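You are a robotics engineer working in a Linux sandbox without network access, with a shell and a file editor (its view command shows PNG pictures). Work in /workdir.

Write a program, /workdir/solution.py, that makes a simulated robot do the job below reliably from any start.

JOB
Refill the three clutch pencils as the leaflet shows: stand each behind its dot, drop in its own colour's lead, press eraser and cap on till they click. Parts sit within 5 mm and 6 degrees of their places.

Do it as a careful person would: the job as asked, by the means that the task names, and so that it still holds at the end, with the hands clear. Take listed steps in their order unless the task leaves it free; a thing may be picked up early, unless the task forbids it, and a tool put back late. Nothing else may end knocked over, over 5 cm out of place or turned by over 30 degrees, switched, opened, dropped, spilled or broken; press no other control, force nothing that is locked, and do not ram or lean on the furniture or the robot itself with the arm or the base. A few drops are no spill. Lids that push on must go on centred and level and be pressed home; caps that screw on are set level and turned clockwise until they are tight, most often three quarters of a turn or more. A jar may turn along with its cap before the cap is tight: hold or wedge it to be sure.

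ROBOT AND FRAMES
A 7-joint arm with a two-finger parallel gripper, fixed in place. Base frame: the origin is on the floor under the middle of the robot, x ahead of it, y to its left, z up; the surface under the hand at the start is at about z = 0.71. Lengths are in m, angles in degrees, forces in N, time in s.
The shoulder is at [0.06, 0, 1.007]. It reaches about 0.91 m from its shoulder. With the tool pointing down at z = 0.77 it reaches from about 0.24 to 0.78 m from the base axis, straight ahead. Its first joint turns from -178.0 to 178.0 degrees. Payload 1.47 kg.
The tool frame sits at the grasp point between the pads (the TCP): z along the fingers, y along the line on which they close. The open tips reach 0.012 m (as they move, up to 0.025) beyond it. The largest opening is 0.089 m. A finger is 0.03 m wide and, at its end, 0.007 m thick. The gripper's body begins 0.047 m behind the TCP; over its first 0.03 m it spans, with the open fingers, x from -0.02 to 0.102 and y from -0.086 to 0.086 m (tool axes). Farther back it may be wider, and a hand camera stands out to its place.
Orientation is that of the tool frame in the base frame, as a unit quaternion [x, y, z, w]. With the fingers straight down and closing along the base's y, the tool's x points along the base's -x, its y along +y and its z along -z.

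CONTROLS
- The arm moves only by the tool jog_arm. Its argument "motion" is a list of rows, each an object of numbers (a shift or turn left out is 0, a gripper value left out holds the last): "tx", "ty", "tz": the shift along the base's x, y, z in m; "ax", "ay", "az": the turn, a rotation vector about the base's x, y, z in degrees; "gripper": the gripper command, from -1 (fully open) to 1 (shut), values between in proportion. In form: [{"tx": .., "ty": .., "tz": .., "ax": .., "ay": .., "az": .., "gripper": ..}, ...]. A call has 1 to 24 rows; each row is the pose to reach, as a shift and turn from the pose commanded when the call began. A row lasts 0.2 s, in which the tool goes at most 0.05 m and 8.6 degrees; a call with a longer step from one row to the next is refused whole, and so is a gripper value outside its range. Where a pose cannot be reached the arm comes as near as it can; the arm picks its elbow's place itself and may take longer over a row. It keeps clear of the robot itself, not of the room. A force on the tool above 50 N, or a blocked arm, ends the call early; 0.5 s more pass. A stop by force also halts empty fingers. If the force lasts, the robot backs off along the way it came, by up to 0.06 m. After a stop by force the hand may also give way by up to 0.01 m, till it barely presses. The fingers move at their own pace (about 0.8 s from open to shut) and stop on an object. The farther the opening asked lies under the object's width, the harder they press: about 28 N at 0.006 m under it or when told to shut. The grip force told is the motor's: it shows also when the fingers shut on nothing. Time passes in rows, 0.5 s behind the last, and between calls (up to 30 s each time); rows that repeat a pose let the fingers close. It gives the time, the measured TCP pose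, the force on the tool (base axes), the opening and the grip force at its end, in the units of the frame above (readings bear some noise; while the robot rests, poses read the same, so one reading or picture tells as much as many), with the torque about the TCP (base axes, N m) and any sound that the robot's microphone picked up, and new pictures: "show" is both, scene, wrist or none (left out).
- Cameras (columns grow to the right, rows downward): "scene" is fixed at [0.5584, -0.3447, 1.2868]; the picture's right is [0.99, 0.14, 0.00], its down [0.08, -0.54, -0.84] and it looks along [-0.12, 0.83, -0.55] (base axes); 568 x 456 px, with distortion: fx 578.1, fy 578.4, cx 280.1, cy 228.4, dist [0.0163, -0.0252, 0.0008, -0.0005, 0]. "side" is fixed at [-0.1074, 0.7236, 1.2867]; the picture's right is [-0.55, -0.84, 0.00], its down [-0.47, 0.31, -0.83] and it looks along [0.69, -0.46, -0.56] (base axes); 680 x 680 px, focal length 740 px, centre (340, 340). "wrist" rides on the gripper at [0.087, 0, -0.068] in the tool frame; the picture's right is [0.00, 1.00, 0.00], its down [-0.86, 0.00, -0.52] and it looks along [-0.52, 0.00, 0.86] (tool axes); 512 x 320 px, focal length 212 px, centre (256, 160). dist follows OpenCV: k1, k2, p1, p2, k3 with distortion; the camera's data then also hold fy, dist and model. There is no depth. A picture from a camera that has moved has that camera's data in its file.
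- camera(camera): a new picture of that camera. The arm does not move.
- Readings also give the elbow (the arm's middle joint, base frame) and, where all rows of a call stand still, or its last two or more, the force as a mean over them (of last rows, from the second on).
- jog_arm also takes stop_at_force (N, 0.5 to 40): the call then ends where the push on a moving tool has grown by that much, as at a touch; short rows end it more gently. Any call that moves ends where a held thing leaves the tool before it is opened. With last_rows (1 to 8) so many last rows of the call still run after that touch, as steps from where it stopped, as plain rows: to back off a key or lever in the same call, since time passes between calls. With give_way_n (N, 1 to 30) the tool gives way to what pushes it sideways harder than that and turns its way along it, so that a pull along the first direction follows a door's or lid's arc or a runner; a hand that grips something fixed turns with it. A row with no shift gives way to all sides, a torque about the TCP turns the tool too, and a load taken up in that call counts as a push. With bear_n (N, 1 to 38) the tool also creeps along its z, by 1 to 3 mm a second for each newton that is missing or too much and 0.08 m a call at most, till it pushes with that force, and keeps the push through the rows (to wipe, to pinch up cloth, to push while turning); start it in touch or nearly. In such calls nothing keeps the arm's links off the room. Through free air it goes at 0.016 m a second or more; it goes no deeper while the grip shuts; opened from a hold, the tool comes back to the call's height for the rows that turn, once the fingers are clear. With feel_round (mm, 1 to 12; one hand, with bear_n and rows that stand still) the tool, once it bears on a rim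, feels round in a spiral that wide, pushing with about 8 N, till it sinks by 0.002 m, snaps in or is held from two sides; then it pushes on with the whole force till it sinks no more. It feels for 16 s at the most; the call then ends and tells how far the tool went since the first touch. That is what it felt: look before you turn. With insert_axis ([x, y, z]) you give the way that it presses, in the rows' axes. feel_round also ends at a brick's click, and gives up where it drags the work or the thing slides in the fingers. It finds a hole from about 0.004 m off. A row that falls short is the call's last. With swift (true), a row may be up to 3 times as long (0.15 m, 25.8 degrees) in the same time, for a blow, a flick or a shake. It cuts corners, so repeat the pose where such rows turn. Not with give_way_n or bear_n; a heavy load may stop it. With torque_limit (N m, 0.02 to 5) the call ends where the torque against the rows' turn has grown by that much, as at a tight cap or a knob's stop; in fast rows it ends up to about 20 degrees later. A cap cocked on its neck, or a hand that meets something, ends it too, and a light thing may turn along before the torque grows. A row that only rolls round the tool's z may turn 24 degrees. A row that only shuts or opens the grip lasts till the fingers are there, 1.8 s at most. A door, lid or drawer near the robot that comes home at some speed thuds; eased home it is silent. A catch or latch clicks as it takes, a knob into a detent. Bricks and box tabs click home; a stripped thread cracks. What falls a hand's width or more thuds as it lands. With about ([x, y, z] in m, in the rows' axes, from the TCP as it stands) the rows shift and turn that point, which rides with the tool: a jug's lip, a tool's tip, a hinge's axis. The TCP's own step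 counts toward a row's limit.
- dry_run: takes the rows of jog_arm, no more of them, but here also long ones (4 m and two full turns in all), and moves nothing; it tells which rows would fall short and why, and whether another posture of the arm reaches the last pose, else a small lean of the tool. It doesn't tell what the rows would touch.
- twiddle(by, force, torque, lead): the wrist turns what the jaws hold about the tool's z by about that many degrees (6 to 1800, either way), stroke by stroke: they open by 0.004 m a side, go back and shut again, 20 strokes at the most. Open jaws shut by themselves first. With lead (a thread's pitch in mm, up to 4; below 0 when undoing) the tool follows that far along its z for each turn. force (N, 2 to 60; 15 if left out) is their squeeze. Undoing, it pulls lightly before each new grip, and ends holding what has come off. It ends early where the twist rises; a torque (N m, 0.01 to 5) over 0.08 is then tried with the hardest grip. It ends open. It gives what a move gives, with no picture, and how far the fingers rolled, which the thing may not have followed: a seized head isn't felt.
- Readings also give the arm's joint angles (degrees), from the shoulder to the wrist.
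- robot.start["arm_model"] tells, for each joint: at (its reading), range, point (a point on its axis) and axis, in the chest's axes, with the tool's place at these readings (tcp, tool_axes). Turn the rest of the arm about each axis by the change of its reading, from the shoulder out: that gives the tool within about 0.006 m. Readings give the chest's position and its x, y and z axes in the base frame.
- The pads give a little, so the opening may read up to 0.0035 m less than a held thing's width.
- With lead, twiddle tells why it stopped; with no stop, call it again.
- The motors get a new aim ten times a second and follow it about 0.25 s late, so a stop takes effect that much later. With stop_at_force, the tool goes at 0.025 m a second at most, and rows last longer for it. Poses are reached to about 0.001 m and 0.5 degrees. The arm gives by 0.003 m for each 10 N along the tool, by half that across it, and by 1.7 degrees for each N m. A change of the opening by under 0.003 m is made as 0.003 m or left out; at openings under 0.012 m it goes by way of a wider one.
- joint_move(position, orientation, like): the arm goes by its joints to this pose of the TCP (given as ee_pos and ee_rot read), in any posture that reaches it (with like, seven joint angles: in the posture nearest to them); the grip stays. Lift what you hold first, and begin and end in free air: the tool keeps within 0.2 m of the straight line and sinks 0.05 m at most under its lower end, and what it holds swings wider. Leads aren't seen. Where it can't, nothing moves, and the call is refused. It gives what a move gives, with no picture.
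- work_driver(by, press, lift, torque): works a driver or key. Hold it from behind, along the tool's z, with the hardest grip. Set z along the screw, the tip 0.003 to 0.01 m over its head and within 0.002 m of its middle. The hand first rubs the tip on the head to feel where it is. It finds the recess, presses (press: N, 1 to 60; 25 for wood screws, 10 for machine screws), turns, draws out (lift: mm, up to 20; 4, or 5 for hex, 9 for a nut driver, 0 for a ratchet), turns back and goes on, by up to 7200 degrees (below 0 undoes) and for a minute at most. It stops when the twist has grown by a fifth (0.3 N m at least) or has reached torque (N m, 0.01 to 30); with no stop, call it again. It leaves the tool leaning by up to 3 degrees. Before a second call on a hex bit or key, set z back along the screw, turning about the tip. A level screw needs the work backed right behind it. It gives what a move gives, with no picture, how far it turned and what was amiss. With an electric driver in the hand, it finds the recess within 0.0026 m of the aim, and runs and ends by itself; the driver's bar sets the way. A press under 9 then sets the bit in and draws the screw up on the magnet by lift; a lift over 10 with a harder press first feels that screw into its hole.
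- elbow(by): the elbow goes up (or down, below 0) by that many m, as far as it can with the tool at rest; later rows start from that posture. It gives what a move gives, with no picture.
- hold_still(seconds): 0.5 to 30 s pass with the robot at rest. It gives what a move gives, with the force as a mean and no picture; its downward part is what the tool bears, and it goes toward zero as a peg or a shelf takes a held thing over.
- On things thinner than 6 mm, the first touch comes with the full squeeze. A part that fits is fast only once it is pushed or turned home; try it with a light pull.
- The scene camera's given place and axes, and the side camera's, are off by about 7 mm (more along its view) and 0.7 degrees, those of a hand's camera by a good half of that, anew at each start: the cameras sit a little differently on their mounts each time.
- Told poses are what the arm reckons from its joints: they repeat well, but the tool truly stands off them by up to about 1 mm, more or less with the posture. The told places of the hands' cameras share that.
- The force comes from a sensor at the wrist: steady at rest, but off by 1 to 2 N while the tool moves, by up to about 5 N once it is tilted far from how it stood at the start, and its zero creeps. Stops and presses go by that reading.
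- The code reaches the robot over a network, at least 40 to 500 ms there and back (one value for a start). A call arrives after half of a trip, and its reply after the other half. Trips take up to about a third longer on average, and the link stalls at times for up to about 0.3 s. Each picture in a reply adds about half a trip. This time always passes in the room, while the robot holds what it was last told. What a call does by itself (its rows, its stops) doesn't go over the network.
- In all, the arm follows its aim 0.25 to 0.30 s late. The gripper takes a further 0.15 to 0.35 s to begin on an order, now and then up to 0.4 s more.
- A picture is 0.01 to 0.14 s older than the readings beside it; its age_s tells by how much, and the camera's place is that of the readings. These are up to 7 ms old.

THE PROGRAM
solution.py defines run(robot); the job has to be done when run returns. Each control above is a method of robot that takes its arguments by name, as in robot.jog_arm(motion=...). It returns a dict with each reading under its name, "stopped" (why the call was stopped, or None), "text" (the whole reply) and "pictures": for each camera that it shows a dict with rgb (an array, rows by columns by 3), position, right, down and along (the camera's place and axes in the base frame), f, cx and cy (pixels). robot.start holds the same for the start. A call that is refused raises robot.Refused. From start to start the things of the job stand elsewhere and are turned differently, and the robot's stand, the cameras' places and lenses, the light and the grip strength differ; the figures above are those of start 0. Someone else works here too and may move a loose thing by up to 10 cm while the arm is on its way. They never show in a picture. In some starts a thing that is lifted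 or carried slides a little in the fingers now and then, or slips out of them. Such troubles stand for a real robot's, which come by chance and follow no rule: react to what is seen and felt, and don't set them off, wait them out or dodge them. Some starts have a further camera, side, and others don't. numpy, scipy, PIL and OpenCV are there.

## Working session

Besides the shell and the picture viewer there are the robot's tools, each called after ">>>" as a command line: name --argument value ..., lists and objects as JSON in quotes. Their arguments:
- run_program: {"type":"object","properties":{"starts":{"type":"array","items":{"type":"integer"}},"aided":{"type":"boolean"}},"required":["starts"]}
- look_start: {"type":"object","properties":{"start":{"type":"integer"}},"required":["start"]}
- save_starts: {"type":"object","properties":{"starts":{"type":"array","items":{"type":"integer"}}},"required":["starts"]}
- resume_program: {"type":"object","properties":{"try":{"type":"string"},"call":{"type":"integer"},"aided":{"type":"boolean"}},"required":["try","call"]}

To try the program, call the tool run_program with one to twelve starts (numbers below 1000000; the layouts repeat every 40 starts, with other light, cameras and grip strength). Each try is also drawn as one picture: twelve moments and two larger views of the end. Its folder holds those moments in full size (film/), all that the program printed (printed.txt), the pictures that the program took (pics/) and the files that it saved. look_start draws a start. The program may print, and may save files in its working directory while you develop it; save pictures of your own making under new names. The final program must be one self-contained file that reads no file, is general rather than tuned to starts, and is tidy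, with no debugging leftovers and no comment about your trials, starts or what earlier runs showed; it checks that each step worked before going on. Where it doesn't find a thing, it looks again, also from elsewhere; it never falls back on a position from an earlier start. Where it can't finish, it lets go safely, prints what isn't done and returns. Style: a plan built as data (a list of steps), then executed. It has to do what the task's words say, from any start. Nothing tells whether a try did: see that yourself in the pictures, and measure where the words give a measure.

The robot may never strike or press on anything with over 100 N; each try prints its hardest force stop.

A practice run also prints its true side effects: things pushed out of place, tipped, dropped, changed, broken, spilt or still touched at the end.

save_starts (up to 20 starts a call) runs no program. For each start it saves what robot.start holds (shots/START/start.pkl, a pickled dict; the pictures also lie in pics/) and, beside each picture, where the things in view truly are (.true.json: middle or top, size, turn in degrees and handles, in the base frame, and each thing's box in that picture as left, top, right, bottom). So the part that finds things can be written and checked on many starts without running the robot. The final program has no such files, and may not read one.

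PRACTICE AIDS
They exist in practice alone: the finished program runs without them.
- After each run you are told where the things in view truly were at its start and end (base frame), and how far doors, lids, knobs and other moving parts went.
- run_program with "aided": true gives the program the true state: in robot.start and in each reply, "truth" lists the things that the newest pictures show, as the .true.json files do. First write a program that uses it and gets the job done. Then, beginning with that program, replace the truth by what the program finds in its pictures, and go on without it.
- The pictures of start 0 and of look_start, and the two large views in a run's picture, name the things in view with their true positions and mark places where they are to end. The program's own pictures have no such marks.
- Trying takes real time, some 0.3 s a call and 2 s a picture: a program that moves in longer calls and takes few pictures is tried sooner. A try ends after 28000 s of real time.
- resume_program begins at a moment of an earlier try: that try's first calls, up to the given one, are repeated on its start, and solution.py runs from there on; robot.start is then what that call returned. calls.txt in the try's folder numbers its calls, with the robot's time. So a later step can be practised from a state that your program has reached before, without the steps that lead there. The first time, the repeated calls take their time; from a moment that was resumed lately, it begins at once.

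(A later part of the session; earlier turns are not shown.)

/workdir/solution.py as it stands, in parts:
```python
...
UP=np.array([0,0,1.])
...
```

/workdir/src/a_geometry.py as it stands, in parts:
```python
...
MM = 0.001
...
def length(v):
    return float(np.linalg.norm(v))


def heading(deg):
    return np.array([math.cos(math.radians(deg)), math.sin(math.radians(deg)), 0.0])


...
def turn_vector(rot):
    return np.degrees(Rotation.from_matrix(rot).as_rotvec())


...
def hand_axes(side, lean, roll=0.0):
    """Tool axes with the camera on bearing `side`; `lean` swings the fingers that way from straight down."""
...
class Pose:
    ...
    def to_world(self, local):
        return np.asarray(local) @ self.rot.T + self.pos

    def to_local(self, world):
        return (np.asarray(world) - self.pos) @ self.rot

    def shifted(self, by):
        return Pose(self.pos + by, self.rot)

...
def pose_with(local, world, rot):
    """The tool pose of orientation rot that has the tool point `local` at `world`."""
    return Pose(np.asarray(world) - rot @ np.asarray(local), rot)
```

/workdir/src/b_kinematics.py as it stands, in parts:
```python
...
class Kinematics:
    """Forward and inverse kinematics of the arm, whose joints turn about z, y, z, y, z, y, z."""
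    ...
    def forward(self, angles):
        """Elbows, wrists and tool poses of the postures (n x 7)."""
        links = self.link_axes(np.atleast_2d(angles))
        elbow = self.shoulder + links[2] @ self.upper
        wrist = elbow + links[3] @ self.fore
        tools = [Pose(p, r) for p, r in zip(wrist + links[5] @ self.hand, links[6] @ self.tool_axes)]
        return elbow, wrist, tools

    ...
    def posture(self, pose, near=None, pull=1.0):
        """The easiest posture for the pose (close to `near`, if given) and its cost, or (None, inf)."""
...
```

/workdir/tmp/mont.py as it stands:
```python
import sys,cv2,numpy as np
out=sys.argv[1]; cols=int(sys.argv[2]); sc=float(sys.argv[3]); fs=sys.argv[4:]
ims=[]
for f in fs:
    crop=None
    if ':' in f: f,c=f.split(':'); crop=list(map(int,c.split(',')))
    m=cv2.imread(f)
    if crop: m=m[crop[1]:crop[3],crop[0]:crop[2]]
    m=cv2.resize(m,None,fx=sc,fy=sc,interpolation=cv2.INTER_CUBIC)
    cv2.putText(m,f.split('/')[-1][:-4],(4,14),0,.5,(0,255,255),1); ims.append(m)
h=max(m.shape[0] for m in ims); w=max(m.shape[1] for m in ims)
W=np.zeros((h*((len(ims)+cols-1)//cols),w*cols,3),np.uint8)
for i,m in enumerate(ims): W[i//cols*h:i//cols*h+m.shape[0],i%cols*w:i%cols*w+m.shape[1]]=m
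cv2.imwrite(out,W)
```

View /workdir/tmp/a.png

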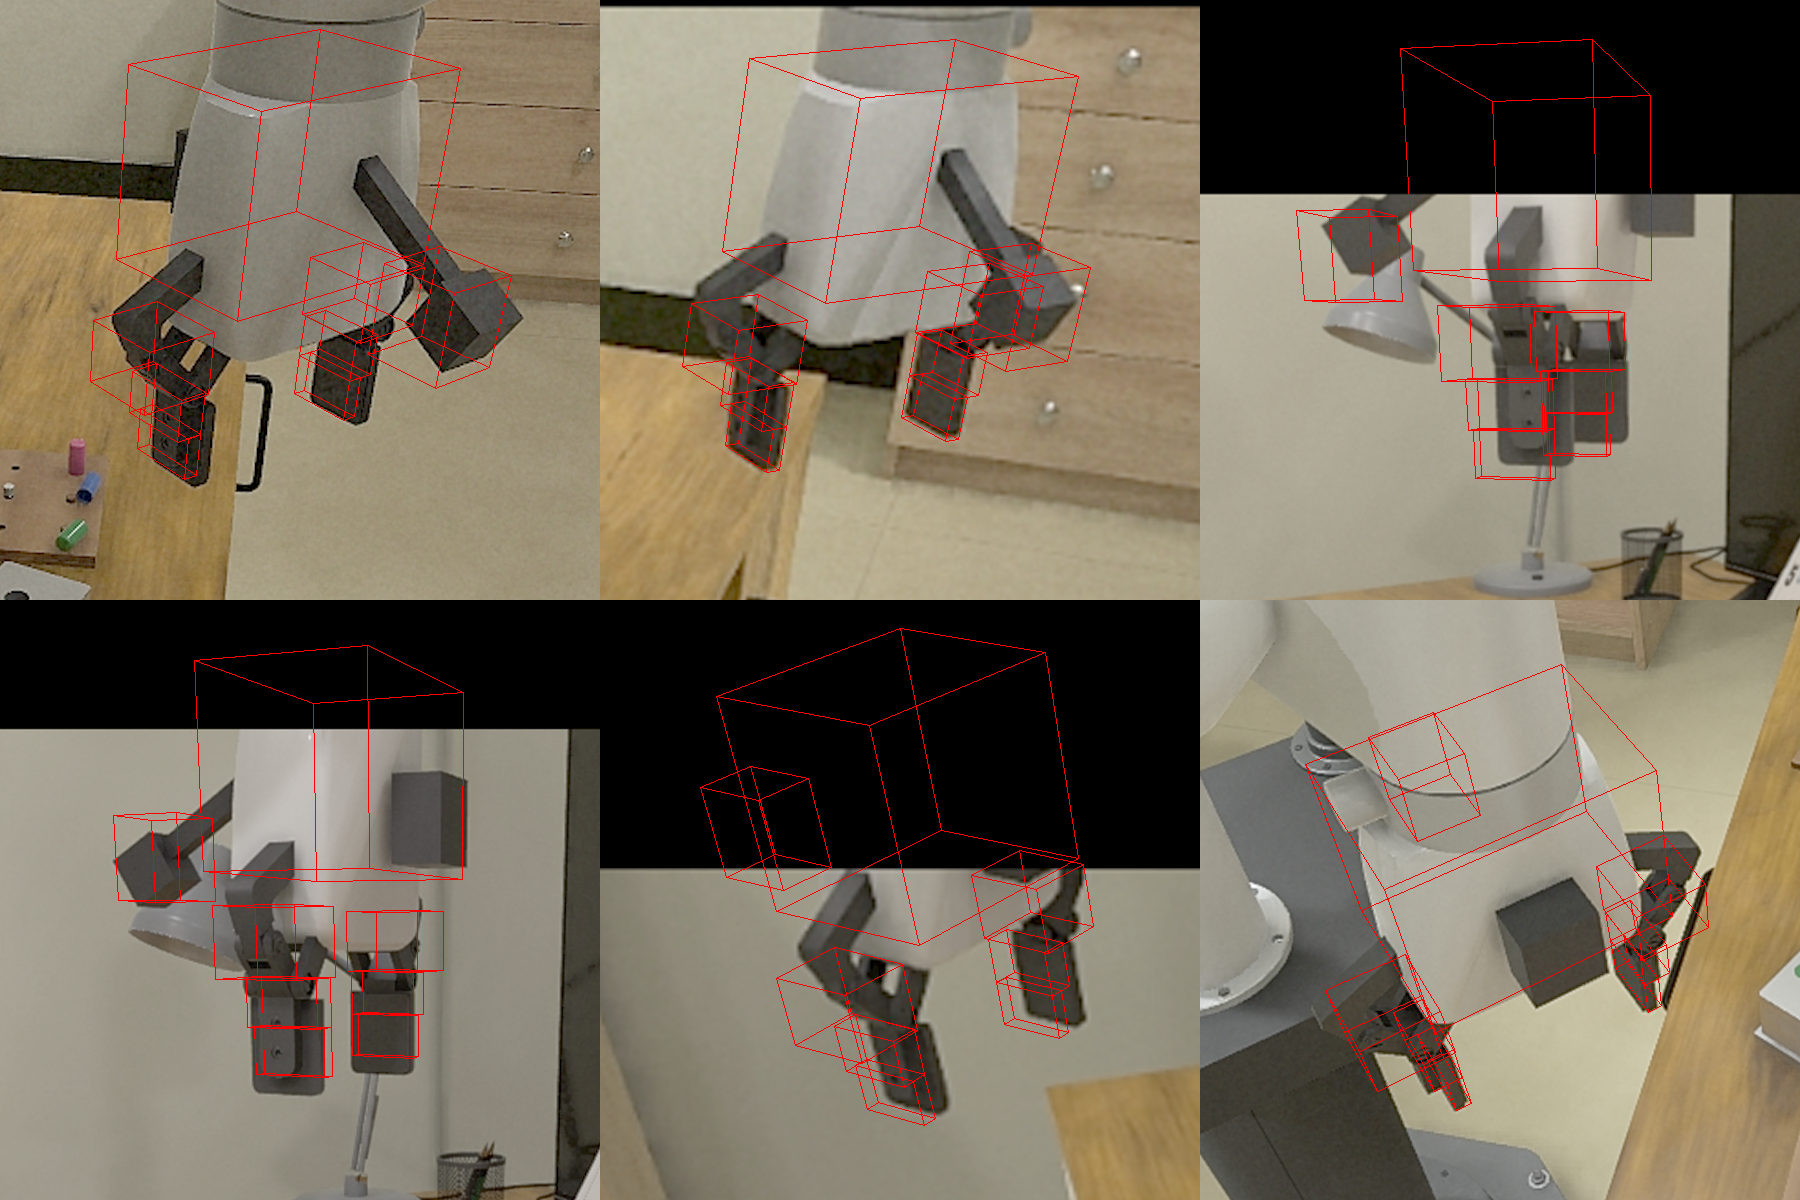

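```bash
cd /workdir; cat > exp/lib.py <<'E'
import sys,pickle,time; sys.path.insert(0,'/workdir/src')
from b_kinematics import *
np.set_printoptions(suppress=True,precision=2,linewidth=200)
LOG=open('log.txt','w')
def log(*a): print(*a,file=LOG,flush=True)
CAM0=Pose(np.array([0.0864,0,-0.067]),np.column_stack([[0,1,0],[-0.8562,0,-0.5166],[-0.5166,0,0.8562]]))
KNOWN={'time','ee_pos','ee_rot','force','moment','opening','gripper_force','joint angles','elbow','chest position','chest axes','stopped','text','pictures','truth','arm_model',"joints allow a turn about the tool's z of"}
class Arm:
    def __init__(s,robot):
        s.r=robot; s.kin=Kinematics(pickle.load(open('/workdir/shots/0/start.pkl','rb'))); s.L=[]; s.n=0; s.note(robot.start,'start'); s.n=0
    def note(s,r,tag):
        s.n+=1; s.last=r; s.pose=Pose(np.array(r['ee_pos']),Rotation.from_quat(r['ee_rot']).as_matrix()); s.q=np.array(r['joint angles'])
        log(s.n,tag,'t',r['time'],'p',s.pose.pos*1000,'F',r['force'],'M',r['moment'],'w',r['opening'],r['gripper_force'],'q',s.q.round().astype(int),r['stopped'] or '',{k:v for k,v in r.items() if k not in KNOWN} or '')
        if r.get('pictures'):
            s.L.append((tag,{k:v for k,v in r.items() if k!='text'})); pickle.dump(s.L,open('rec.pkl','wb'))
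        return r
    def rows(s,d,w,step,turn_):
        n=max(1,math.ceil(length(d)/step),math.ceil(length(w)/turn_))
        return [dict(zip(('tx','ty','tz','ax','ay','az'),map(float,np.r_[d,w]*(i+1)/n))) for i in range(n)]
    def move(s,T,step=0.03,hold=0,tag='move',**kw):
        rows=s.rows(T.pos-s.pose.pos,turn_vector(T.rot@s.pose.rot.T),step,7); rows+=[rows[-1]]*hold
        return s.note(s.r.jog_arm(motion=rows,**kw),tag)
    def settle(s,T,**kw):
        s.move(T,hold=1); s.move(T,hold=2,tag='settle',**kw)
        log('   err',(s.pose.pos-T.pos)*1000,turn_vector(s.pose.rot@T.rot.T))
    def shift(s,d,step=0.03,hold=0,tag='shift',**kw):
        rows=s.rows(np.asarray(d,float),np.zeros(3),step,7); rows+=[rows[-1]]*hold
        return s.note(s.r.jog_arm(motion=rows,**kw),tag)
    def travel(s,T):
        q,c=s.kin.posture(T,s.q); log('   want',q.round(),c)
        return s.note(s.r.joint_move(position=T.pos.tolist(),orientation=Rotation.from_matrix(T.rot).as_quat().tolist(),like=q.tolist()),'travel')
    def grip(s,w,**kw):
        return s.note(s.r.jog_arm(motion=[{'gripper':float(np.clip(1-2*w/0.0887,-1,1))}],**kw),'grip')
    def still(s,t=0.5): return s.note(s.r.hold_still(seconds=t),'still')
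    def pic(s,c='wrist',tag='pic'):
        r=s.r.camera(camera=c); s.n+=1; s.L.append((tag,{**{k:v for k,v in s.last.items() if k!='text'},'pictures':r['pictures']})); pickle.dump(s.L,open('rec.pkl','wb')); log(s.n,'pic',c,tag)
def look(target,side,lean,dist):
    return pose_with(CAM0.to_world([0,0,dist]),target,hand_axes(side,lean))
def truth(r,name): return [t for t in r['truth'] if t['name']==name]
E
cat > exp/e3.py <<'E'
import sys; sys.path.insert(0,'/workdir/exp')
from lib import *
def run(robot):
    a=Arm(robot)
    spot=np.array([0.44,0.235,0.71])   # bare table
    a.grip(0.008)
    for lean,roll in ((0,0),(15,0),(30,0),(45,0),(60,0),(-15,0),(0,20)):
        R=hand_axes(30,lean,roll)
        low=min((R@np.array([x,y,0.025]))[2] for x in(-.016,.016) for y in(-.011,.011))
        T=Pose(spot+[0,0,-low+0.003],R)
        a.travel(T.shifted([0,0,0.12])); a.settle(T)
        a.shift([0,0,-0.008],step=0.0005,stop_at_force=3,tag='touch %d %d'%(lean,roll)); a.still()
        a.shift([0,0,0.12])
    # pencil
    off=np.array([1.7,0.9,0.3])*MM
    c=np.array([0.324,0.514,0.738])+off; tipdir=heading(129+180)
    g=c-tipdir*0.02
    R=hand_axes(129+180,45); T=pose_with([0,0,0.016],g,R)
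    a.grip(0.035); a.travel(T.shifted([0,0,0.15])); a.settle(T.shifted([0,0,0.04]),show='wrist'); a.settle(T)
    a.grip(0.006,show='wrist'); a.shift([0,0,0.2],show='both')
    st=np.array([0.458,0.353,0.766])+off; u=heading(-61.6); v=heading(28.4)
    hole=st-u*0.05+v*0.004
    R2=hand_axes(28.4+180,-45); tip=T.to_local(c+tipdir*0.063)
    T2=pose_with(tip,hole+[0,0,0.005],R2)
    a.travel(T2.shifted([0,0,0.08])); a.settle(T2,show='both')
    a.shift([0,0,-0.03],step=0.003,stop_at_force=3,show='wrist'); a.still()
    a.shift([0,0,-0.04],step=0.002,stop_at_force=4,show='wrist'); a.still()
    a.grip(0.035,show='wrist'); a.shift(-R2[:,2]*0.05,show='both'); log(truth(a.last,'clutch pencil'))
    a.shift([0,0,0.08])
    top=hole+[0,0,0.08]
    for side,lean,d in((28,31,0.14),(28,0,0.14),(118,0,0.14)):
        T=look(top,side,lean,d); a.travel(T.shifted([0,0,.03])); a.settle(T,show='wrist')
E
cp exp/e3.py solution.py
```

```text
(no output)
```

>>> run_program --starts '[0]' --aided true

```text
start 0: the program crashed; ended at 96 s after 52 calls; force stops 0; side effects: clutch pink is still touched; picture: runs/005_start0/film.png
truly, at the start (base frame, m): pencil stand middle [0.458, 0.353, 0.738], turned -62.0 degrees; clutch pencil middle [0.324, 0.514, 0.738], turned 129.0 degrees; colour lead middle [0.72, 0.212, 0.769], turned -42.0 degrees; clutch pencil middle [0.362, 0.544, 0.738], turned 129.0 degrees; colour lead middle [0.653, 0.272, 0.769], turned -42.0 degrees; clutch pencil middle [0.287, 0.484, 0.738], turned 129.0 degrees; colour lead middle [0.686, 0.242, 0.769], turned -42.0 degrees; eraser plug middle [0.653, 0.311, 0.714], turned 43.0 degrees; push cap middle [0.653, 0.137, 0.735], turned -42.0 degrees; eraser plug middle [0.653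, 0.204, 0.723], turned -42.0 degrees; push cap middle [0.619, 0.15, 0.728], turned -143.0 degrees; eraser plug middle [0.611, 0.352, 0.714], turned -18.0 degrees; push cap middle [0.571, 0.203, 0.728], turned -147.0 degrees; pencil rest middle [0.322, 0.516, 0.723], turned -51.0 degrees
truly, at the end (base frame, m): pencil stand middle [0.458, 0.353, 0.738], turned -62.0 degrees; clutch pencil middle [0.315, 0.521, 0.925], turned 41.0 degrees; colour lead middle [0.72, 0.212, 0.769], turned -42.0 degrees; clutch pencil middle [0.353, 0.549, 0.738], turned 129.0 degrees; colour lead middle [0.653, 0.272, 0.769], turned -42.0 degrees; clutch pencil middle [0.279, 0.489, 0.738], turned 129.0 degrees; colour lead middle [0.686, 0.242, 0.769], turned -42.0 degrees; eraser plug middle [0.653, 0.311, 0.714], turned 43.0 degrees; push cap middle [0.653, 0.137, 0.735], turned -42.0 degrees; eraser plug middle [0.653, 0.204, 0.723], turned -42.0 degrees; push cap middle [0.619, 0.15, 0.728], turned -143.0 degrees; eraser plug middle [0.611, 0.352, 0.714], turned -18.0 degrees; push cap middle [0.571, 0.203, 0.728], turned -147.0 degrees; pencil rest middle [0.313, 0.522, 0.723], turned -51.0 degrees; eraser middle [0.297, 0.693, 0.716], turned -30.0 degrees; pencil leaflet middle [0.621, 0.573, 0.843], turned -54.0 degrees
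truly, parts that move: top grey drawer slides from 0 (shut) to 400 (open) mm: 0 at the start, 0 to 0 on the way, 0 at the end
Traceback (most recent call last):
  File "solution.py", line 25, in run
    a.travel(T2.shifted([0,0,0.08])); a.settle(T2,show='both')
    ~~~~~~~~^^^^^^^^^^^^^^^^^^^^^^^^
  File "/workdir/exp/lib.py", line 31, in travel
    return s.note(s.r.joint_move(position=T.pos.tolist(),orientation=Rotation.from_matrix(T.rot).as_quat().tolist(),like=q.tolist()),'travel')
                  ~~~~~~~~~~~~~~^^^^^^^^^^^^^^^^^^^^^^^^^^^^^^^^^^^^^^^^^^^^^^^^^^^^^^^^^^^^^^^^^^^^^^^^^^^^^^^^^^^^^^^^^^^^^^^^^^^^
Refused: it found no way there; nothing moved
```

```bash
cd /workdir; R=$(ls -d runs/* | tail -1); cut -c1-260 $R/log.txt; ls $R/pics/*png
```

```text
1 start t 0.0 p [277.8 325.4 997.2] F [0.0, 0.0, 0.0] M [0.0, 0.0, 0.0] w 0.0887 0.1 q [  56  -16    0  128    0   68 -124]  
1 grip t 1.7 p [277.9 325.3 997.1] F [0.0, 0.0, 0.2] M [0.0, 0.0, -0.01] w 0.0075 0.0 q [  56  -16    0  128    0   68 -124]  {'mean force': [0.03, 0.08, 0.07]}
   want [ 51.   5. -20. 131.   2.  45.   0.] 0.7764678092951595
2 travel t 5.1 p [440.5 234.7 858.3] F [-0.1, 0.2, 0.0] M [-0.02, -0.01, 0.0] w 0.0075 0.1 q [ 42   5 -10 131   1  44   1]  
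3 move t 7.0 p [439.  234.8 736.9] F [-0.3, 0.2, 0.1] M [-0.03, -0.05, 0.0] w 0.0075 0.1 q [ 40  21  -7 134   6  25  -3]  
4 settle t 8.4 p [440.  236.  738.4] F [-0.3, 0.6, -0.1] M [-0.09, -0.05, 0.0] w 0.0075 0.2 q [ 40  21  -7 133   6  26  -3]  {'mean force': [-0.16, 0.34, 0.08]}
   err [0.  1.  0.4] [0.   0.   0.16]
5 touch 0 0 t 11.2 p [440.2 235.8 734.8] F [-0.1, 0.2, 0.3] M [-0.04, -0.02, 0.0] w 0.0075 0.2 q [ 40  22  -7 133   6  25  -3] stopped in row 11: the force on the tool changed by as much as was asked; the commanded pose now lies on the row's line, as far along
6 still t 12.4 p [440.3 235.8 734.8] F [0.0, 0.2, 0.3] M [-0.03, 0.0, -0.01] w 0.0075 0.1 q [ 40  22  -7 133   6  25  -3]  {'mean force': [-0.04, 0.18, 0.27]}
7 shift t 14.0 p [440.5 234.7 854.8] F [-0.1, 0.0, 0.6] M [0.0, -0.02, 0.0] w 0.0075 0.1 q [ 40   5  -9 131   1  44   1]  
   want [ 45.  -3. -13. 145.  -3.  23.   4.] 0.04740231028469989
8 travel t 15.3 p [439.5 234.4 860.5] F [-0.2, -0.1, 0.0] M [0.01, -0.01, 0.01] w 0.0075 0.1 q [ 40  -3  -9 145  -2  23   3]  
9 move t 17.1 p [440.6 235.6 742.1] F [-0.1, 0.4, 0.1] M [-0.06, -0.03, -0.01] w 0.0075 0.0 q [ 37  18  -4 146   5   1  -2]  
10 settle t 18.4 p [439.5 235.4 741. ] F [-0.1, 0.2, 0.8] M [-0.04, 0.0, 0.0] w 0.0075 0.0 q [ 34  18  -1 146   6   1  -3]  {'mean force': [0.02, 0.14, 0.68]}
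   err [-0.5   0.4  -0.29] [0.33 0.09 0.22]
11 touch 15 0 t 21.0 p [440.  235.4 738.2] F [-0.5, 0.0, 1.2] M [-0.03, -0.04, 0.0] w 0.0075 0.1 q [ 34  19  -1 146   6   0  -3] stopped in row 9: the force on the tool changed by as much as was asked; the commanded pose now lies on the row's line, as far alon
12 still t 22.2 p [440.  235.4 738.2] F [-0.3, 0.0, 0.6] M [-0.02, -0.02, 0.0] w 0.0075 0.2 q [ 34  19  -1 146   6   0  -3]  {'mean force': [-0.31, 0.02, 0.64]}
13 shift t 23.8 p [439.5 234.7 858.2] F [-0.2, 0.1, 0.2] M [-0.03, -0.02, 0.0] w 0.0075 0.0 q [ 37  -3  -6 145  -1  22   2]  
   want [ 33.  -5.  -5. 156. -18.  -1.  16.] 0.39798057893543626
14 travel t 25.2 p [439.9 234.5 862.6] F [0.4, -0.2, 0.7] M [0.0, 0.06, 0.04] w 0.0075 0.0 q [ 32  -5  -4 156 -16  -1  15]  
15 move t 27.7 p [440.  236.  742.5] F [0.1, 0.2, 0.7] M [-0.03, 0.04, 0.02] w 0.0075 0.1 q [  -2   24   26  134 -140    8  128]  
16 settle t 29.0 p [440.2 234.9 742.5] F [0.0, 0.0, 0.6] M [-0.02, 0.02, 0.02] w 0.0075 0.1 q [  -3   24   26  134 -140    8  128]  {'mean force': [-0.11, 0.06, 0.54]}
   err [ 0.2  -0.1  -0.15] [ 0.   -0.11  0.1 ]
17 touch 30 0 t 31.6 p [440.4 234.9 739.3] F [-0.1, -0.1, 1.1] M [-0.02, 0.03, 0.02] w 0.0075 0.1 q [  -3   24   27  134 -141    8  128] stopped in row 9: the force on the tool changed by as much as was asked; the commanded pose now lies on the row's line, as 
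18 still t 32.8 p [440.4 234.8 739.3] F [-0.1, -0.2, 0.9] M [0.0, 0.02, 0.03] w 0.0075 0.0 q [  -3   24   27  134 -141    8  128]  {'mean force': [-0.09, -0.04, 0.98]}
19 shift t 35.1 p [439.5 234.4 859.3] F [-0.2, -0.4, 0.5] M [0.04, -0.02, 0.03] w 0.0075 0.0 q [ 33  -4  -6 156 -21  -2  19]  
   want [ 33.   2.   1. 164.   6. -32.  -2.] 1.1854372205318597
20 travel t 36.6 p [439.4 234.7 862.4] F [0.2, -0.1, 0.8] M [-0.03, 0.06, 0.06] w 0.0075 0.1 q [ 34   2   0 164   6 -31  -2]  
21 move t 38.6 p [440.4 234.9 741.6] F [-0.5, 0.0, 1.5] M [-0.07, 0.04, 0.01] w 0.0075 0.0 q [ 33  36   0 156   3 -57   0]  
22 settle t 39.9 p [440.3 234.9 741.9] F [-0.6, -0.1, 1.3] M [-0.05, 0.01, 0.02] w 0.0075 0.2 q [ 33  36   0 156   3 -57   0]  {'mean force': [-0.52, -0.11, 1.28]}
   err [ 0.3  -0.1  -0.09] [-0.02  0.09 -0.02]
23 touch 45 0 t 43.2 p [440.5 234.9 738.4] F [-0.4, 0.0, 1.5] M [-0.06, 0.02, 0.01] w 0.0075 0.1 q [ 33  37   0 156   3 -57   0] stopped in row 13: the force on the tool changed by as much as was asked; the commanded pose now lies on the row's line, as far alo
24 still t 44.4 p [440.6 235.  738.4] F [-0.1, 0.1, 1.1] M [-0.06, 0.05, 0.02] w 0.0075 0.1 q [ 33  37   0 156   3 -57   0]  {'mean force': [-0.18, 0.03, 1.21]}
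25 shift t 46.0 p [439.7 235.  858.2] F [-0.2, 0.0, 1.3] M [-0.07, 0.05, 0.02] w 0.0075 0.0 q [ 33   3   1 164   6 -33  -2]  
   want [ 33.  20.   1. 165.   4. -65.   0.] 1.3551806199152376
26 travel t 47.6 p [440.1 235.5 859.3] F [-0.2, -0.3, 1.2] M [-0.04, 0.05, 0.08] w 0.0075 0.1 q [ 33  20   1 165   4 -65   0]  
27 move t 49.4 p [439.8 234.3 739.7] F [-0.4, -0.5, 1.4] M [-0.04, 0.06, 0.1] w 0.0075 0.0 q [ 32  53   1 151   3 -84   0]  
28 settle t 50.7 p [440.3 235.3 738.8] F [-0.4, -0.1, 1.4] M [-0.08, 0.06, 0.04] w 0.0075 0.1 q [ 32  53   1 151   3 -84   0]  {'mean force': [-0.32, -0.1, 1.27]}
   err [ 0.3   0.3  -0.56] [0.06 0.04 0.01]
29 touch 60 0 t 54.0 p [440.1 235.2 735.4] F [-0.1, -0.2, 2.1] M [-0.07, 0.08, 0.07] w 0.0075 0.1 q [ 32  54   1 151   3 -85   0] stopped in row 12: the force on the tool changed by as much as was asked; the commanded pose now lies on the row's line, as far al
30 still t 55.2 p [440.1 235.2 735.4] F [-0.2, -0.2, 1.8] M [-0.08, 0.09, 0.07] w 0.0075 0.1 q [ 32  54   1 151   3 -85   0]  {'mean force': [-0.14, -0.23, 1.79]}
31 shift t 56.9 p [440.2 235.1 855.7] F [-0.5, -0.3, 1.4] M [-0.07, 0.06, 0.05] w 0.0075 0.1 q [ 32  21   2 165   4 -66   0]  
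   want [ 28.  14.   3. 115.  -0.  65.   2.] 0.8826931593150671
32 travel t 60.4 p [439.3 234.9 861.6] F [0.1, -0.1, -0.2] M [0.02, 0.02, -0.02] w 0.0075 0.0 q [ 29  14   3 115   0  65   2]  
33 move t 62.4 p [441.1 235.  741.2] F [0.3, 0.0, -0.7] M [-0.01, 0.06, -0.02] w 0.0075 0.1 q [ 29  28   3 118  -1  49   2]  
34 settle t 63.7 p [440.3 234.9 741.5] F [0.1, -0.1, -0.8] M [0.01, 0.04, -0.02] w 0.0075 0.1 q [ 29  28   3 118  -1  49   2]  {'mean force': [0.1, 0.01, -0.71]}
   err [ 0.3  -0.1   0.21] [-0.06  0.09 -0.08]
35 touch -15 0 t 66.0 p [439.5 235.  738.2] F [0.0, 0.0, -0.6] M [0.0, 0.01, -0.01] w 0.0075 0.1 q [ 29  28   3 119  -1  48   3] stopped in row 8: the force on the tool changed by as much as was asked; the commanded pose now lies on the row's line, as far alon
36 still t 67.2 p [439.4 234.9 738.2] F [0.0, 0.1, -0.5] M [-0.03, 0.03, 0.0] w 0.0075 0.1 q [ 29  28   3 119  -1  48   3]  {'mean force': [-0.05, 0.02, -0.61]}
37 shift t 68.8 p [439.5 235.1 858.2] F [-0.1, 0.4, -0.8] M [-0.07, 0.03, 0.0] w 0.0075 0.0 q [ 28  15   4 115   0  65   2]  
   want [ 20.   6.   3. 129.  26.  50. -24.] 0.11032925428073022
38 travel t 70.2 p [440.3 235.5 860.5] F [-0.1, -0.1, 0.3] M [0.01, -0.04, 0.0] w 0.0075 0.0 q [ 19   6   5 129  26  50 -24]  
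39 move t 72.2 p [439.8 234.5 740.2] F [-0.1, -0.1, 0.3] M [0.02, -0.04, 0.0] w 0.0075 0.1 q [ 18  23   7 131  33  33 -33]  
40 settle t 73.5 p [439.6 235.2 740. ] F [-0.4, -0.2, 0.1] M [0.04, -0.06, -0.02] w 0.0075 0.0 q [ 18  23   7 130  32  33 -33]  {'mean force': [-0.13, -0.19, 0.11]}
   err [-0.4   0.2  -0.25] [-0.1   0.07  0.15]
41 touch 0 20 t 76.2 p [439.8 235.4 736.9] F [0.0, -0.1, 0.6] M [0.0, -0.05, 0.0] w 0.0075 0.1 q [ 18  23   8 130  33  33 -34] stopped in row 10: the force on the tool changed by as much as was asked; the commanded pose now lies on the row's line, as far along
42 still t 77.4 p [439.7 235.4 736.8] F [-0.2, -0.1, 0.6] M [0.0, -0.06, 0.0] w 0.0075 0.1 q [ 18  23   8 130  33  33 -34]  {'mean force': [-0.14, -0.11, 0.55]}
43 shift t 79.0 p [439.7 234.9 856.5] F [-0.2, 0.2, 0.1] M [-0.02, -0.05, 0.0] w 0.0075 0.1 q [ 18   7   6 129  26  49 -24]  
44 grip t 80.5 p [439.9 234.7 856.7] F [-0.5, -0.3, 0.2] M [0.05, -0.08, -0.02] w 0.0355 0.2 q [ 18   7   6 129  26  49 -24]  {'mean force': [-0.26, -0.08, 0.24]}
   want [ 81.  56.  -4.  51. -31. 103. 130.] 2.0305536747658217
45 travel t 84.5 p [305.3 539.3 899.9] F [0.0, 0.2, -0.4] M [-0.05, -0.05, -0.01] w 0.0355 0.0 q [ 83  56  -7  51 -29 103 129]  
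46 move t 86.2 p [306.2 538.9 788.7] F [0.2, -0.1, -0.5] M [-0.03, -0.03, -0.01] w 0.0355 0.2 q [ 82  63  -6  55 -28  93 135]  
47 settle t 87.6 p [306.3 539.  790. ] F [-0.1, -0.1, -0.4] M [-0.03, -0.06, 0.01] w 0.0355 0.1 q [ 82  62  -6  56 -28  92 135]  {'mean force': [0.0, 0.08, -0.24]}
   err [ 0.31 -0.24  0.39] [0.06 0.02 0.1 ]
48 move t 89.9 p [312.9 538.4 757.4] F [6.1, -4.3, 12.6] M [-0.12, -0.18, 0.0] w 0.0345 0.0 q [ 82  67  -7  54 -28  90 136]  
49 settle t 91.2 p [312.8 538.3 757.2] F [11.3, -8.8, 24.1] M [-0.45, -0.03, 0.2] w 0.0348 0.0 q [ 82  67  -7  54 -28  91 136]  {'mean force': [11.21, -8.66, 23.96]}
   err [ 6.81 -0.94  7.59] [ 0.03 -0.69 -0.29]
50 grip t 93.4 p [306.8 538.1 754.6] F [3.3, -11.2, 22.5] M [-0.41, -0.17, -0.05] w 0.0135 18.4 q [ 82  67  -6  53 -28  91 136]  {'mean force': [6.79, -10.82, 23.71]}
51 shift t 95.8 p [298.9 540.8 942.1] F [-0.4, -0.1, -0.1] M [0.02, -0.05, 0.04] w 0.0135 18.8 q [ 83  56  -6  44 -30 109 126]  
   want [ 56.  11.  10. 121. 107. -28.  98.] 2.5039286600450774
runs/005_start0/pics/000_scene.png
runs/005_start0/pics/000_side.png
runs/005_start0/pics/000_wrist.png
runs/005_start0/pics/061_wrist.png
runs/005_start0/pics/065_wrist.png
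runs/005_start0/pics/066_scene.png
runs/005_start0/pics/066_wrist.png
```

```bash
cd /workdir; R=runs/005_start0/pics; python3 tmp/mont.py tmp/a.png 2 1.7 $R/061_wrist.png $R/065_wrist.png $R/066_wrist.png $R/066_scene.png:0,0,512,320
```

```text
(no output)
```

View /workdir/tmp/a.png

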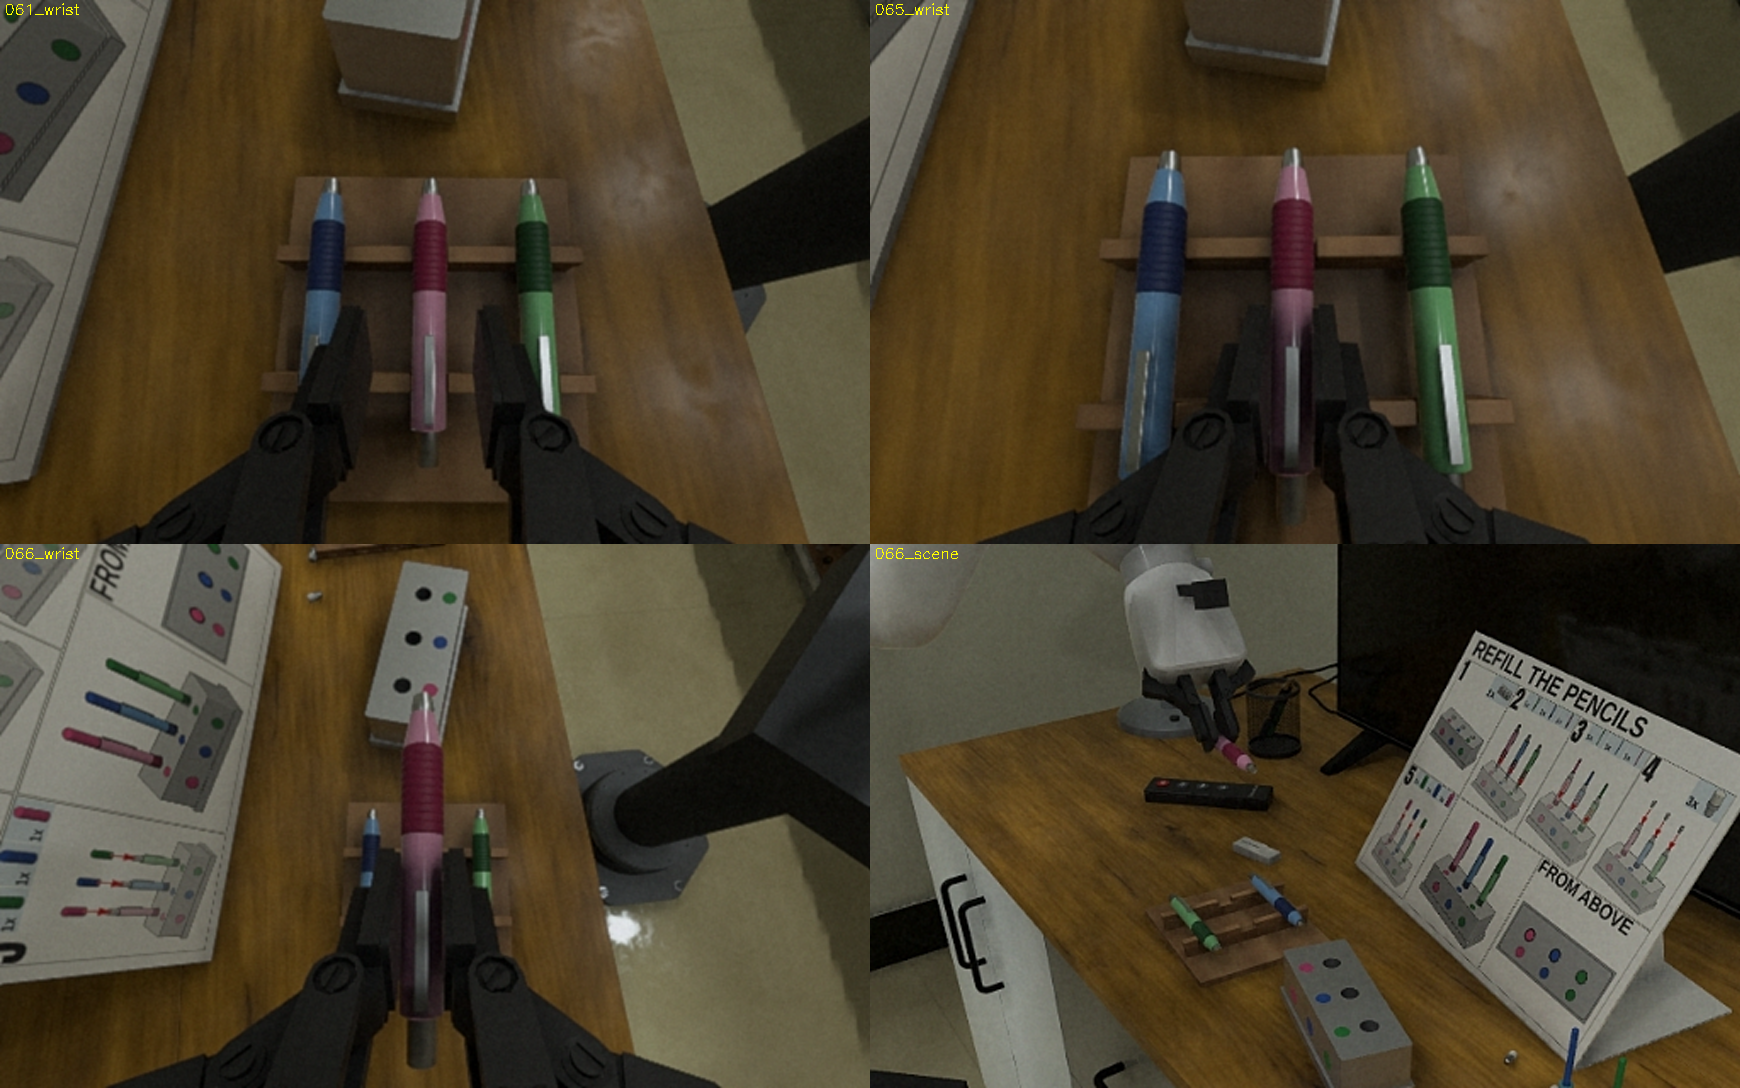

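```bash
cd /workdir; python3 - <<'E'
s=open('exp/lib.py').read()
old=s[s.index("    def travel(s,T):"):s.index("    def grip(s,w")]
new='''    def travel(s,T):
        q,c=s.kin.posture(T,s.q); log('   want',q.round(),c); q0=s.q.copy()
        for n in (1,2,4):
            q0=s.q.copy()
            try:
                for i in range(1,n+1):
                    qi=q0+(q-q0)*i/n; P=s.kin.forward(qi)[2][0] if i<n else T
                    r=s.note(s.r.joint_move(position=P.pos.tolist(),orientation=Rotation.from_matrix(P.rot).as_quat().tolist(),like=qi.tolist()),'travel')
                return r
            except s.r.Refused as e: log('refused',e)
        raise RuntimeError
'''
open('exp/lib.py','w').write(s.replace(old,new))
E
cat > exp/e4.py <<'E'
import sys; sys.path.insert(0,'/workdir/exp')
from lib import *
def run(robot):
    a=Arm(robot)
    off=np.array([1.7,0.9,0.3])*MM
    st=np.array([0.458,0.353,0.766])+off; u=heading(-61.6); v=heading(28.4)
    for k,c in ((-1,[0.324,0.514,0.738]),(0,[0.362,0.544,0.738])):
        c=np.array(c)+off; tipdir=heading(129+180)
        R=hand_axes(129+180,45); T=pose_with([-.0155,0,0.0247],c-tipdir*0.011-UP*0.007,R)
        a.grip(0.035); a.travel(T.shifted([0,0,0.15])); a.move(T.shifted([0,0,0.02])); a.move(T)
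        a.grip(0.006,show='wrist'); a.shift([0,0,0.2])
        hole=st+u*0.05*k+v*0.004
        R2=hand_axes(28.4+180,-45); tip=T.to_local(c+tipdir*0.063)
        T2=pose_with(tip,hole+[0,0,0.005],R2)
        a.travel(T2.shifted([0,0,0.10])); a.settle(T2,show='both')
        a.shift([0,0,-0.03],step=0.003,stop_at_force=3,show='wrist'); 
        a.shift([0,0,-0.03],step=0.002,stop_at_force=4,show='wrist'); a.still(); log('tip',a.pose.to_world(tip)*1000)
        a.grip(0.035,show='wrist'); a.shift(-R2[:,2]*0.05,show='both'); log(truth(a.last,'clutch pencil'))
        a.shift([0,0,0.12])
    top=hole+[0,0,0.08]
    for side,lean,d in((28,31,0.14),(28,0,0.14),(118,0,0.14),(208,-50,0.14)):
        T=look(top,side,lean,d); a.travel(T.shifted([0,0,.06])); a.settle(T,show='wrist'); a.shift([0,0,.06])
    a.shift([0,0,.06])
    T=look(np.array([.686,.242,.79])+off,228,-45,0.14); a.travel(T.shifted([0,0,.1])); a.settle(T,show='wrist'); a.shift([0,0,.1])
    for i in range(8):
        a.shift([0.0003*(i<4),0.0003*(i>=4),0],hold=2)
E
cp exp/e4.py solution.py
```

```text
(no output)
```

>>> run_program --starts '[0]' --aided true

```text
start 0: the program crashed; ended at 35 s after 22 calls; force stops 0; side effects: none; picture: runs/006_start0/film.png
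truly, at the start (base frame, m): pencil stand middle [0.458, 0.353, 0.738], turned -62.0 degrees; clutch pencil middle [0.324, 0.514, 0.738], turned 129.0 degrees; colour lead middle [0.72, 0.212, 0.769], turned -42.0 degrees; clutch pencil middle [0.362, 0.544, 0.738], turned 129.0 degrees; colour lead middle [0.653, 0.272, 0.769], turned -42.0 degrees; clutch pencil middle [0.287, 0.484, 0.738], turned 129.0 degrees; colour lead middle [0.686, 0.242, 0.769], turned -42.0 degrees; eraser plug middle [0.653, 0.311, 0.714], turned 43.0 degrees; push cap middle [0.653, 0.137, 0.735], turned -42.0 degrees; eraser plug middle [0.653, 0.204, 0.723], turned -42.0 degrees; push cap middle [0.619, 0.15, 0.728], turned -143.0 degrees; eraser plug middle [0.611, 0.352, 0.714], turned -18.0 degrees; push cap middle [0.571, 0.203, 0.728], turned -147.0 degrees; pencil rest middle [0.322, 0.516, 0.723], turned -51.0 degrees
truly, at the end (base frame, m): pencil stand middle [0.458, 0.353, 0.738], turned -62.0 degrees; clutch pencil middle [0.359, 0.324, 0.718], turned -42.0 degrees; colour lead middle [0.72, 0.212, 0.769], turned -42.0 degrees; clutch pencil middle [0.362, 0.544, 0.738], turned 129.0 degrees; colour lead middle [0.653, 0.272, 0.769], turned -42.0 degrees; clutch pencil middle [0.287, 0.484, 0.738], turned 129.0 degrees; colour lead middle [0.686, 0.242, 0.769], turned -42.0 degrees; eraser plug middle [0.653, 0.311, 0.714], turned 43.0 degrees; push cap middle [0.653, 0.137, 0.735], turned -42.0 degrees; eraser plug middle [0.653, 0.204, 0.723], turned -42.0 degrees; push cap middle [0.619, 0.15, 0.728], turned -143.0 degrees; eraser plug middle [0.611, 0.352, 0.714], turned -18.0 degrees; push cap middle [0.571, 0.203, 0.728], turned -147.0 degrees; pencil rest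 middle [0.323, 0.517, 0.723], turned -51.0 degrees; pencil leaflet middle [0.621, 0.573, 0.843], turned -54.0 degrees; refill rack middle [0.653, 0.204, 0.735], turned -42.0 degrees
truly, parts that move: top grey drawer slides from 0 (shut) to 400 (open) mm: 0 at the start, 0 to 0 on the way, 0 at the end; remote volume down button slides from 0 (shut) to 2 (open) mm: -0 at the start, -0 to -0 on the way, -0 at the end; remote volume up button slides from 0 (shut) to 2 (open) mm: -0 at the start, -0 to -0 on the way, -0 at the end
Traceback (most recent call last):
  File "solution.py", line 10, in run
    a.grip(0.035); a.travel(T.shifted([0,0,0.15])); a.move(T.shifted([0,0,0.02])); a.move(T)
                   ~~~~~~~~^^^^^^^^^^^^^^^^^^^^^^^
  File "/workdir/exp/lib.py", line 30, in travel
    q,c=s.kin.posture(T,s.q); log('   want',q.round(),c); q0=s.q.copy()
                                            ^^^^^^^
AttributeError: 'NoneType' object has no attribute 'round'
```

```bash
cd /workdir; R=$(ls -d runs/* | tail -1); echo $R; grep -v want $R/log.txt | sed 's/ M \[[^]]*\]//; s/{.mean force.*//' | cut -c1-330 | awk 'NR>5' | grep -v -E '^(2[0-9]|4[1-9]) '; ls $R/pics/*png | xargs -n1 basename | xargs
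```

```text
runs/006_start0
5 grip t 12.0 p [315.2 528.7 759.2] F [0.1, 0.2, 0.3] w 0.0135 18.8 q [ 83  63 -10  60 -25  87 135]  
6 shift t 14.3 p [314.5 528.3 958.7] F [0.0, 0.3, -0.6] w 0.0135 19.0 q [ 85  52 -13  49 -26 106 124]  
refused it found no way there; nothing moved
7 travel t 17.0 p [251.4 693.7 979.3] F [-0.4, -0.1, 0.6] w 0.0135 19.3 q [ 72  30  -2  86  40  39 111]  
refused it found no way there; nothing moved
8 travel t 18.4 p [ 305.4  679.8 1007.7] F [-0.5, -0.3, 1.3] w 0.0135 19.3 q [ 67  25   2  96  56  21 108]  
9 travel t 19.7 p [ 370.1  622.1 1009.5] F [-0.5, -0.4, 1.9] w 0.0135 18.7 q [ 63  20   5 104  74   4 104]  
10 travel t 21.1 p [416.1 520.9 987.2] F [-0.6, -0.6, 1.6] w 0.0135 18.9 q [ 60  14   7 114  90 -12 101]  
11 travel t 22.3 p [420.6 388.7 951.8] F [0.0, -0.1, 0.7] w 0.0135 18.8 q [ 58   9   9 123 109 -28  97]  
12 move t 24.1 p [419.6 390.2 851.4] F [0.0, 0.2, 1.1] w 0.0135 19.1 q [ 60  20   5 138  59 -31 151]  
13 settle t 25.4 p [421.  389.5 851.7] F [0.0, 0.0, 1.1] w 0.0135 19.2 q [ 60  20   5 138  60 -31 150]  
   err [ 0.41 -0.09 -0.11] [ 0.05  0.07 -0.45]
14 shift t 27.1 p [421.3 390.3 848.3] F [-0.2, -0.2, 1.2] w 0.0135 18.7 q [ 60  20   6 138  59 -31 151] stopped in row 3: the force on the tool changed by as much as was asked; the commanded pose now lies on the row's line, as far along as the tool got {'stopped in row 3': "the force on the tool changed by as much as was asked; 
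15 shift t 28.5 p [421.3 390.3 848.3] F [-0.4, -0.3, 1.7] w 0.0135 19.9 q [ 60  20   6 138  60 -31 151] stopped in row 3: the force on the tool changed by as much as was asked; the commanded pose now lies on the row's line, as far along as the tool got {'stopped in row 3': "the force on the tool changed by as much as was asked; 
16 still t 29.8 p [421.3 390.4 848.3] F [0.0, 0.0, 1.2] w 0.0135 19.0 q [ 60  20   6 138  60 -31 151]  
tip [440.18 400.51 767.79]
17 grip t 31.2 p [421.1 390.2 848.5] F [-0.6, -0.4, 1.8] w 0.0352 0.1 q [ 60  20   6 138  60 -31 151]  
18 shift t 32.4 p [390.3 372.6 883.6] F [-0.4, 0.0, 1.3] w 0.0352 0.0 q [ 64  11   6 142  73 -30 141]  
[{'name': 'clutch pencil', 'centre': [0.353, 0.337, 0.726], 'size': [0.016, 0.014, 0.126], 'yaw': 138.0, 'tilt': 94, 'foot_top_z': [0.712, 0.741]}, {'name': 'clutch pencil', 'centre': [0.362, 0.544, 0.738], 'size': [0.016, 0.014, 0.126], 'yaw': 129.0, 'tilt': 91, 'foot_top_z': [0.729, 0.747]}, {'name': 'clutch pencil', 'centre':
19 shift t 34.2 p [ 389.5  373.5 1002.9] F [0.3, -0.2, 1.1] w 0.0352 0.1 q [ 61   1   7 120 125 -34  80]  
000_scene.png 000_side.png 000_wrist.png 006_wrist.png 018_scene.png 018_wrist.png 019_wrist.png 020_wrist.png 022_wrist.png 024_scene.png 024_wrist.png
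```

```bash
cd /workdir; R=runs/006_start0/pics; head -6 runs/006_start0/log.txt | cut -c1-200; python3 tmp/mont.py tmp/a.png 2 1.7 $R/006_wrist.png $R/018_wrist.png $R/019_wrist.png $R/018_scene.png:0,50,512,370
```

```text
1 start t 0.0 p [277.8 325.4 997.2] F [0.0, 0.0, 0.0] M [0.0, 0.0, 0.0] w 0.0887 0.1 q [  56  -16    0  128    0   68 -124]  
1 grip t 1.5 p [277.9 325.3 997.2] F [0.0, 0.2, 0.2] M [-0.04, 0.0, 0.0] w 0.0352 0.0 q [  56  -16    0  128    0   68 -124]  {'mean force': [0.04, 0.07, 0.07]}
   want [ 84.  52. -10.  56. -27. 101. 128.] 3.4634334164778604
2 travel t 7.3 p [314.6 528.7 909.6] F [-0.1, 0.5, -0.4] M [-0.08, -0.05, -0.02] w 0.0352 0.1 q [ 84  52 -12  56 -26 100 128]  
3 move t 9.1 p [314.9 528.3 780.3] F [0.1, 0.6, 0.5] M [-0.03, 0.02, -0.04] w 0.0352 0.0 q [ 83  61 -11  61 -25  89 134]  
4 move t 10.4 p [314.  528.3 759.2] F [-0.4, 0.0, -0.1] M [-0.01, -0.06, 0.03] w 0.0352 0.2 q [ 83  63 -10  60 -25  87 135]  
```

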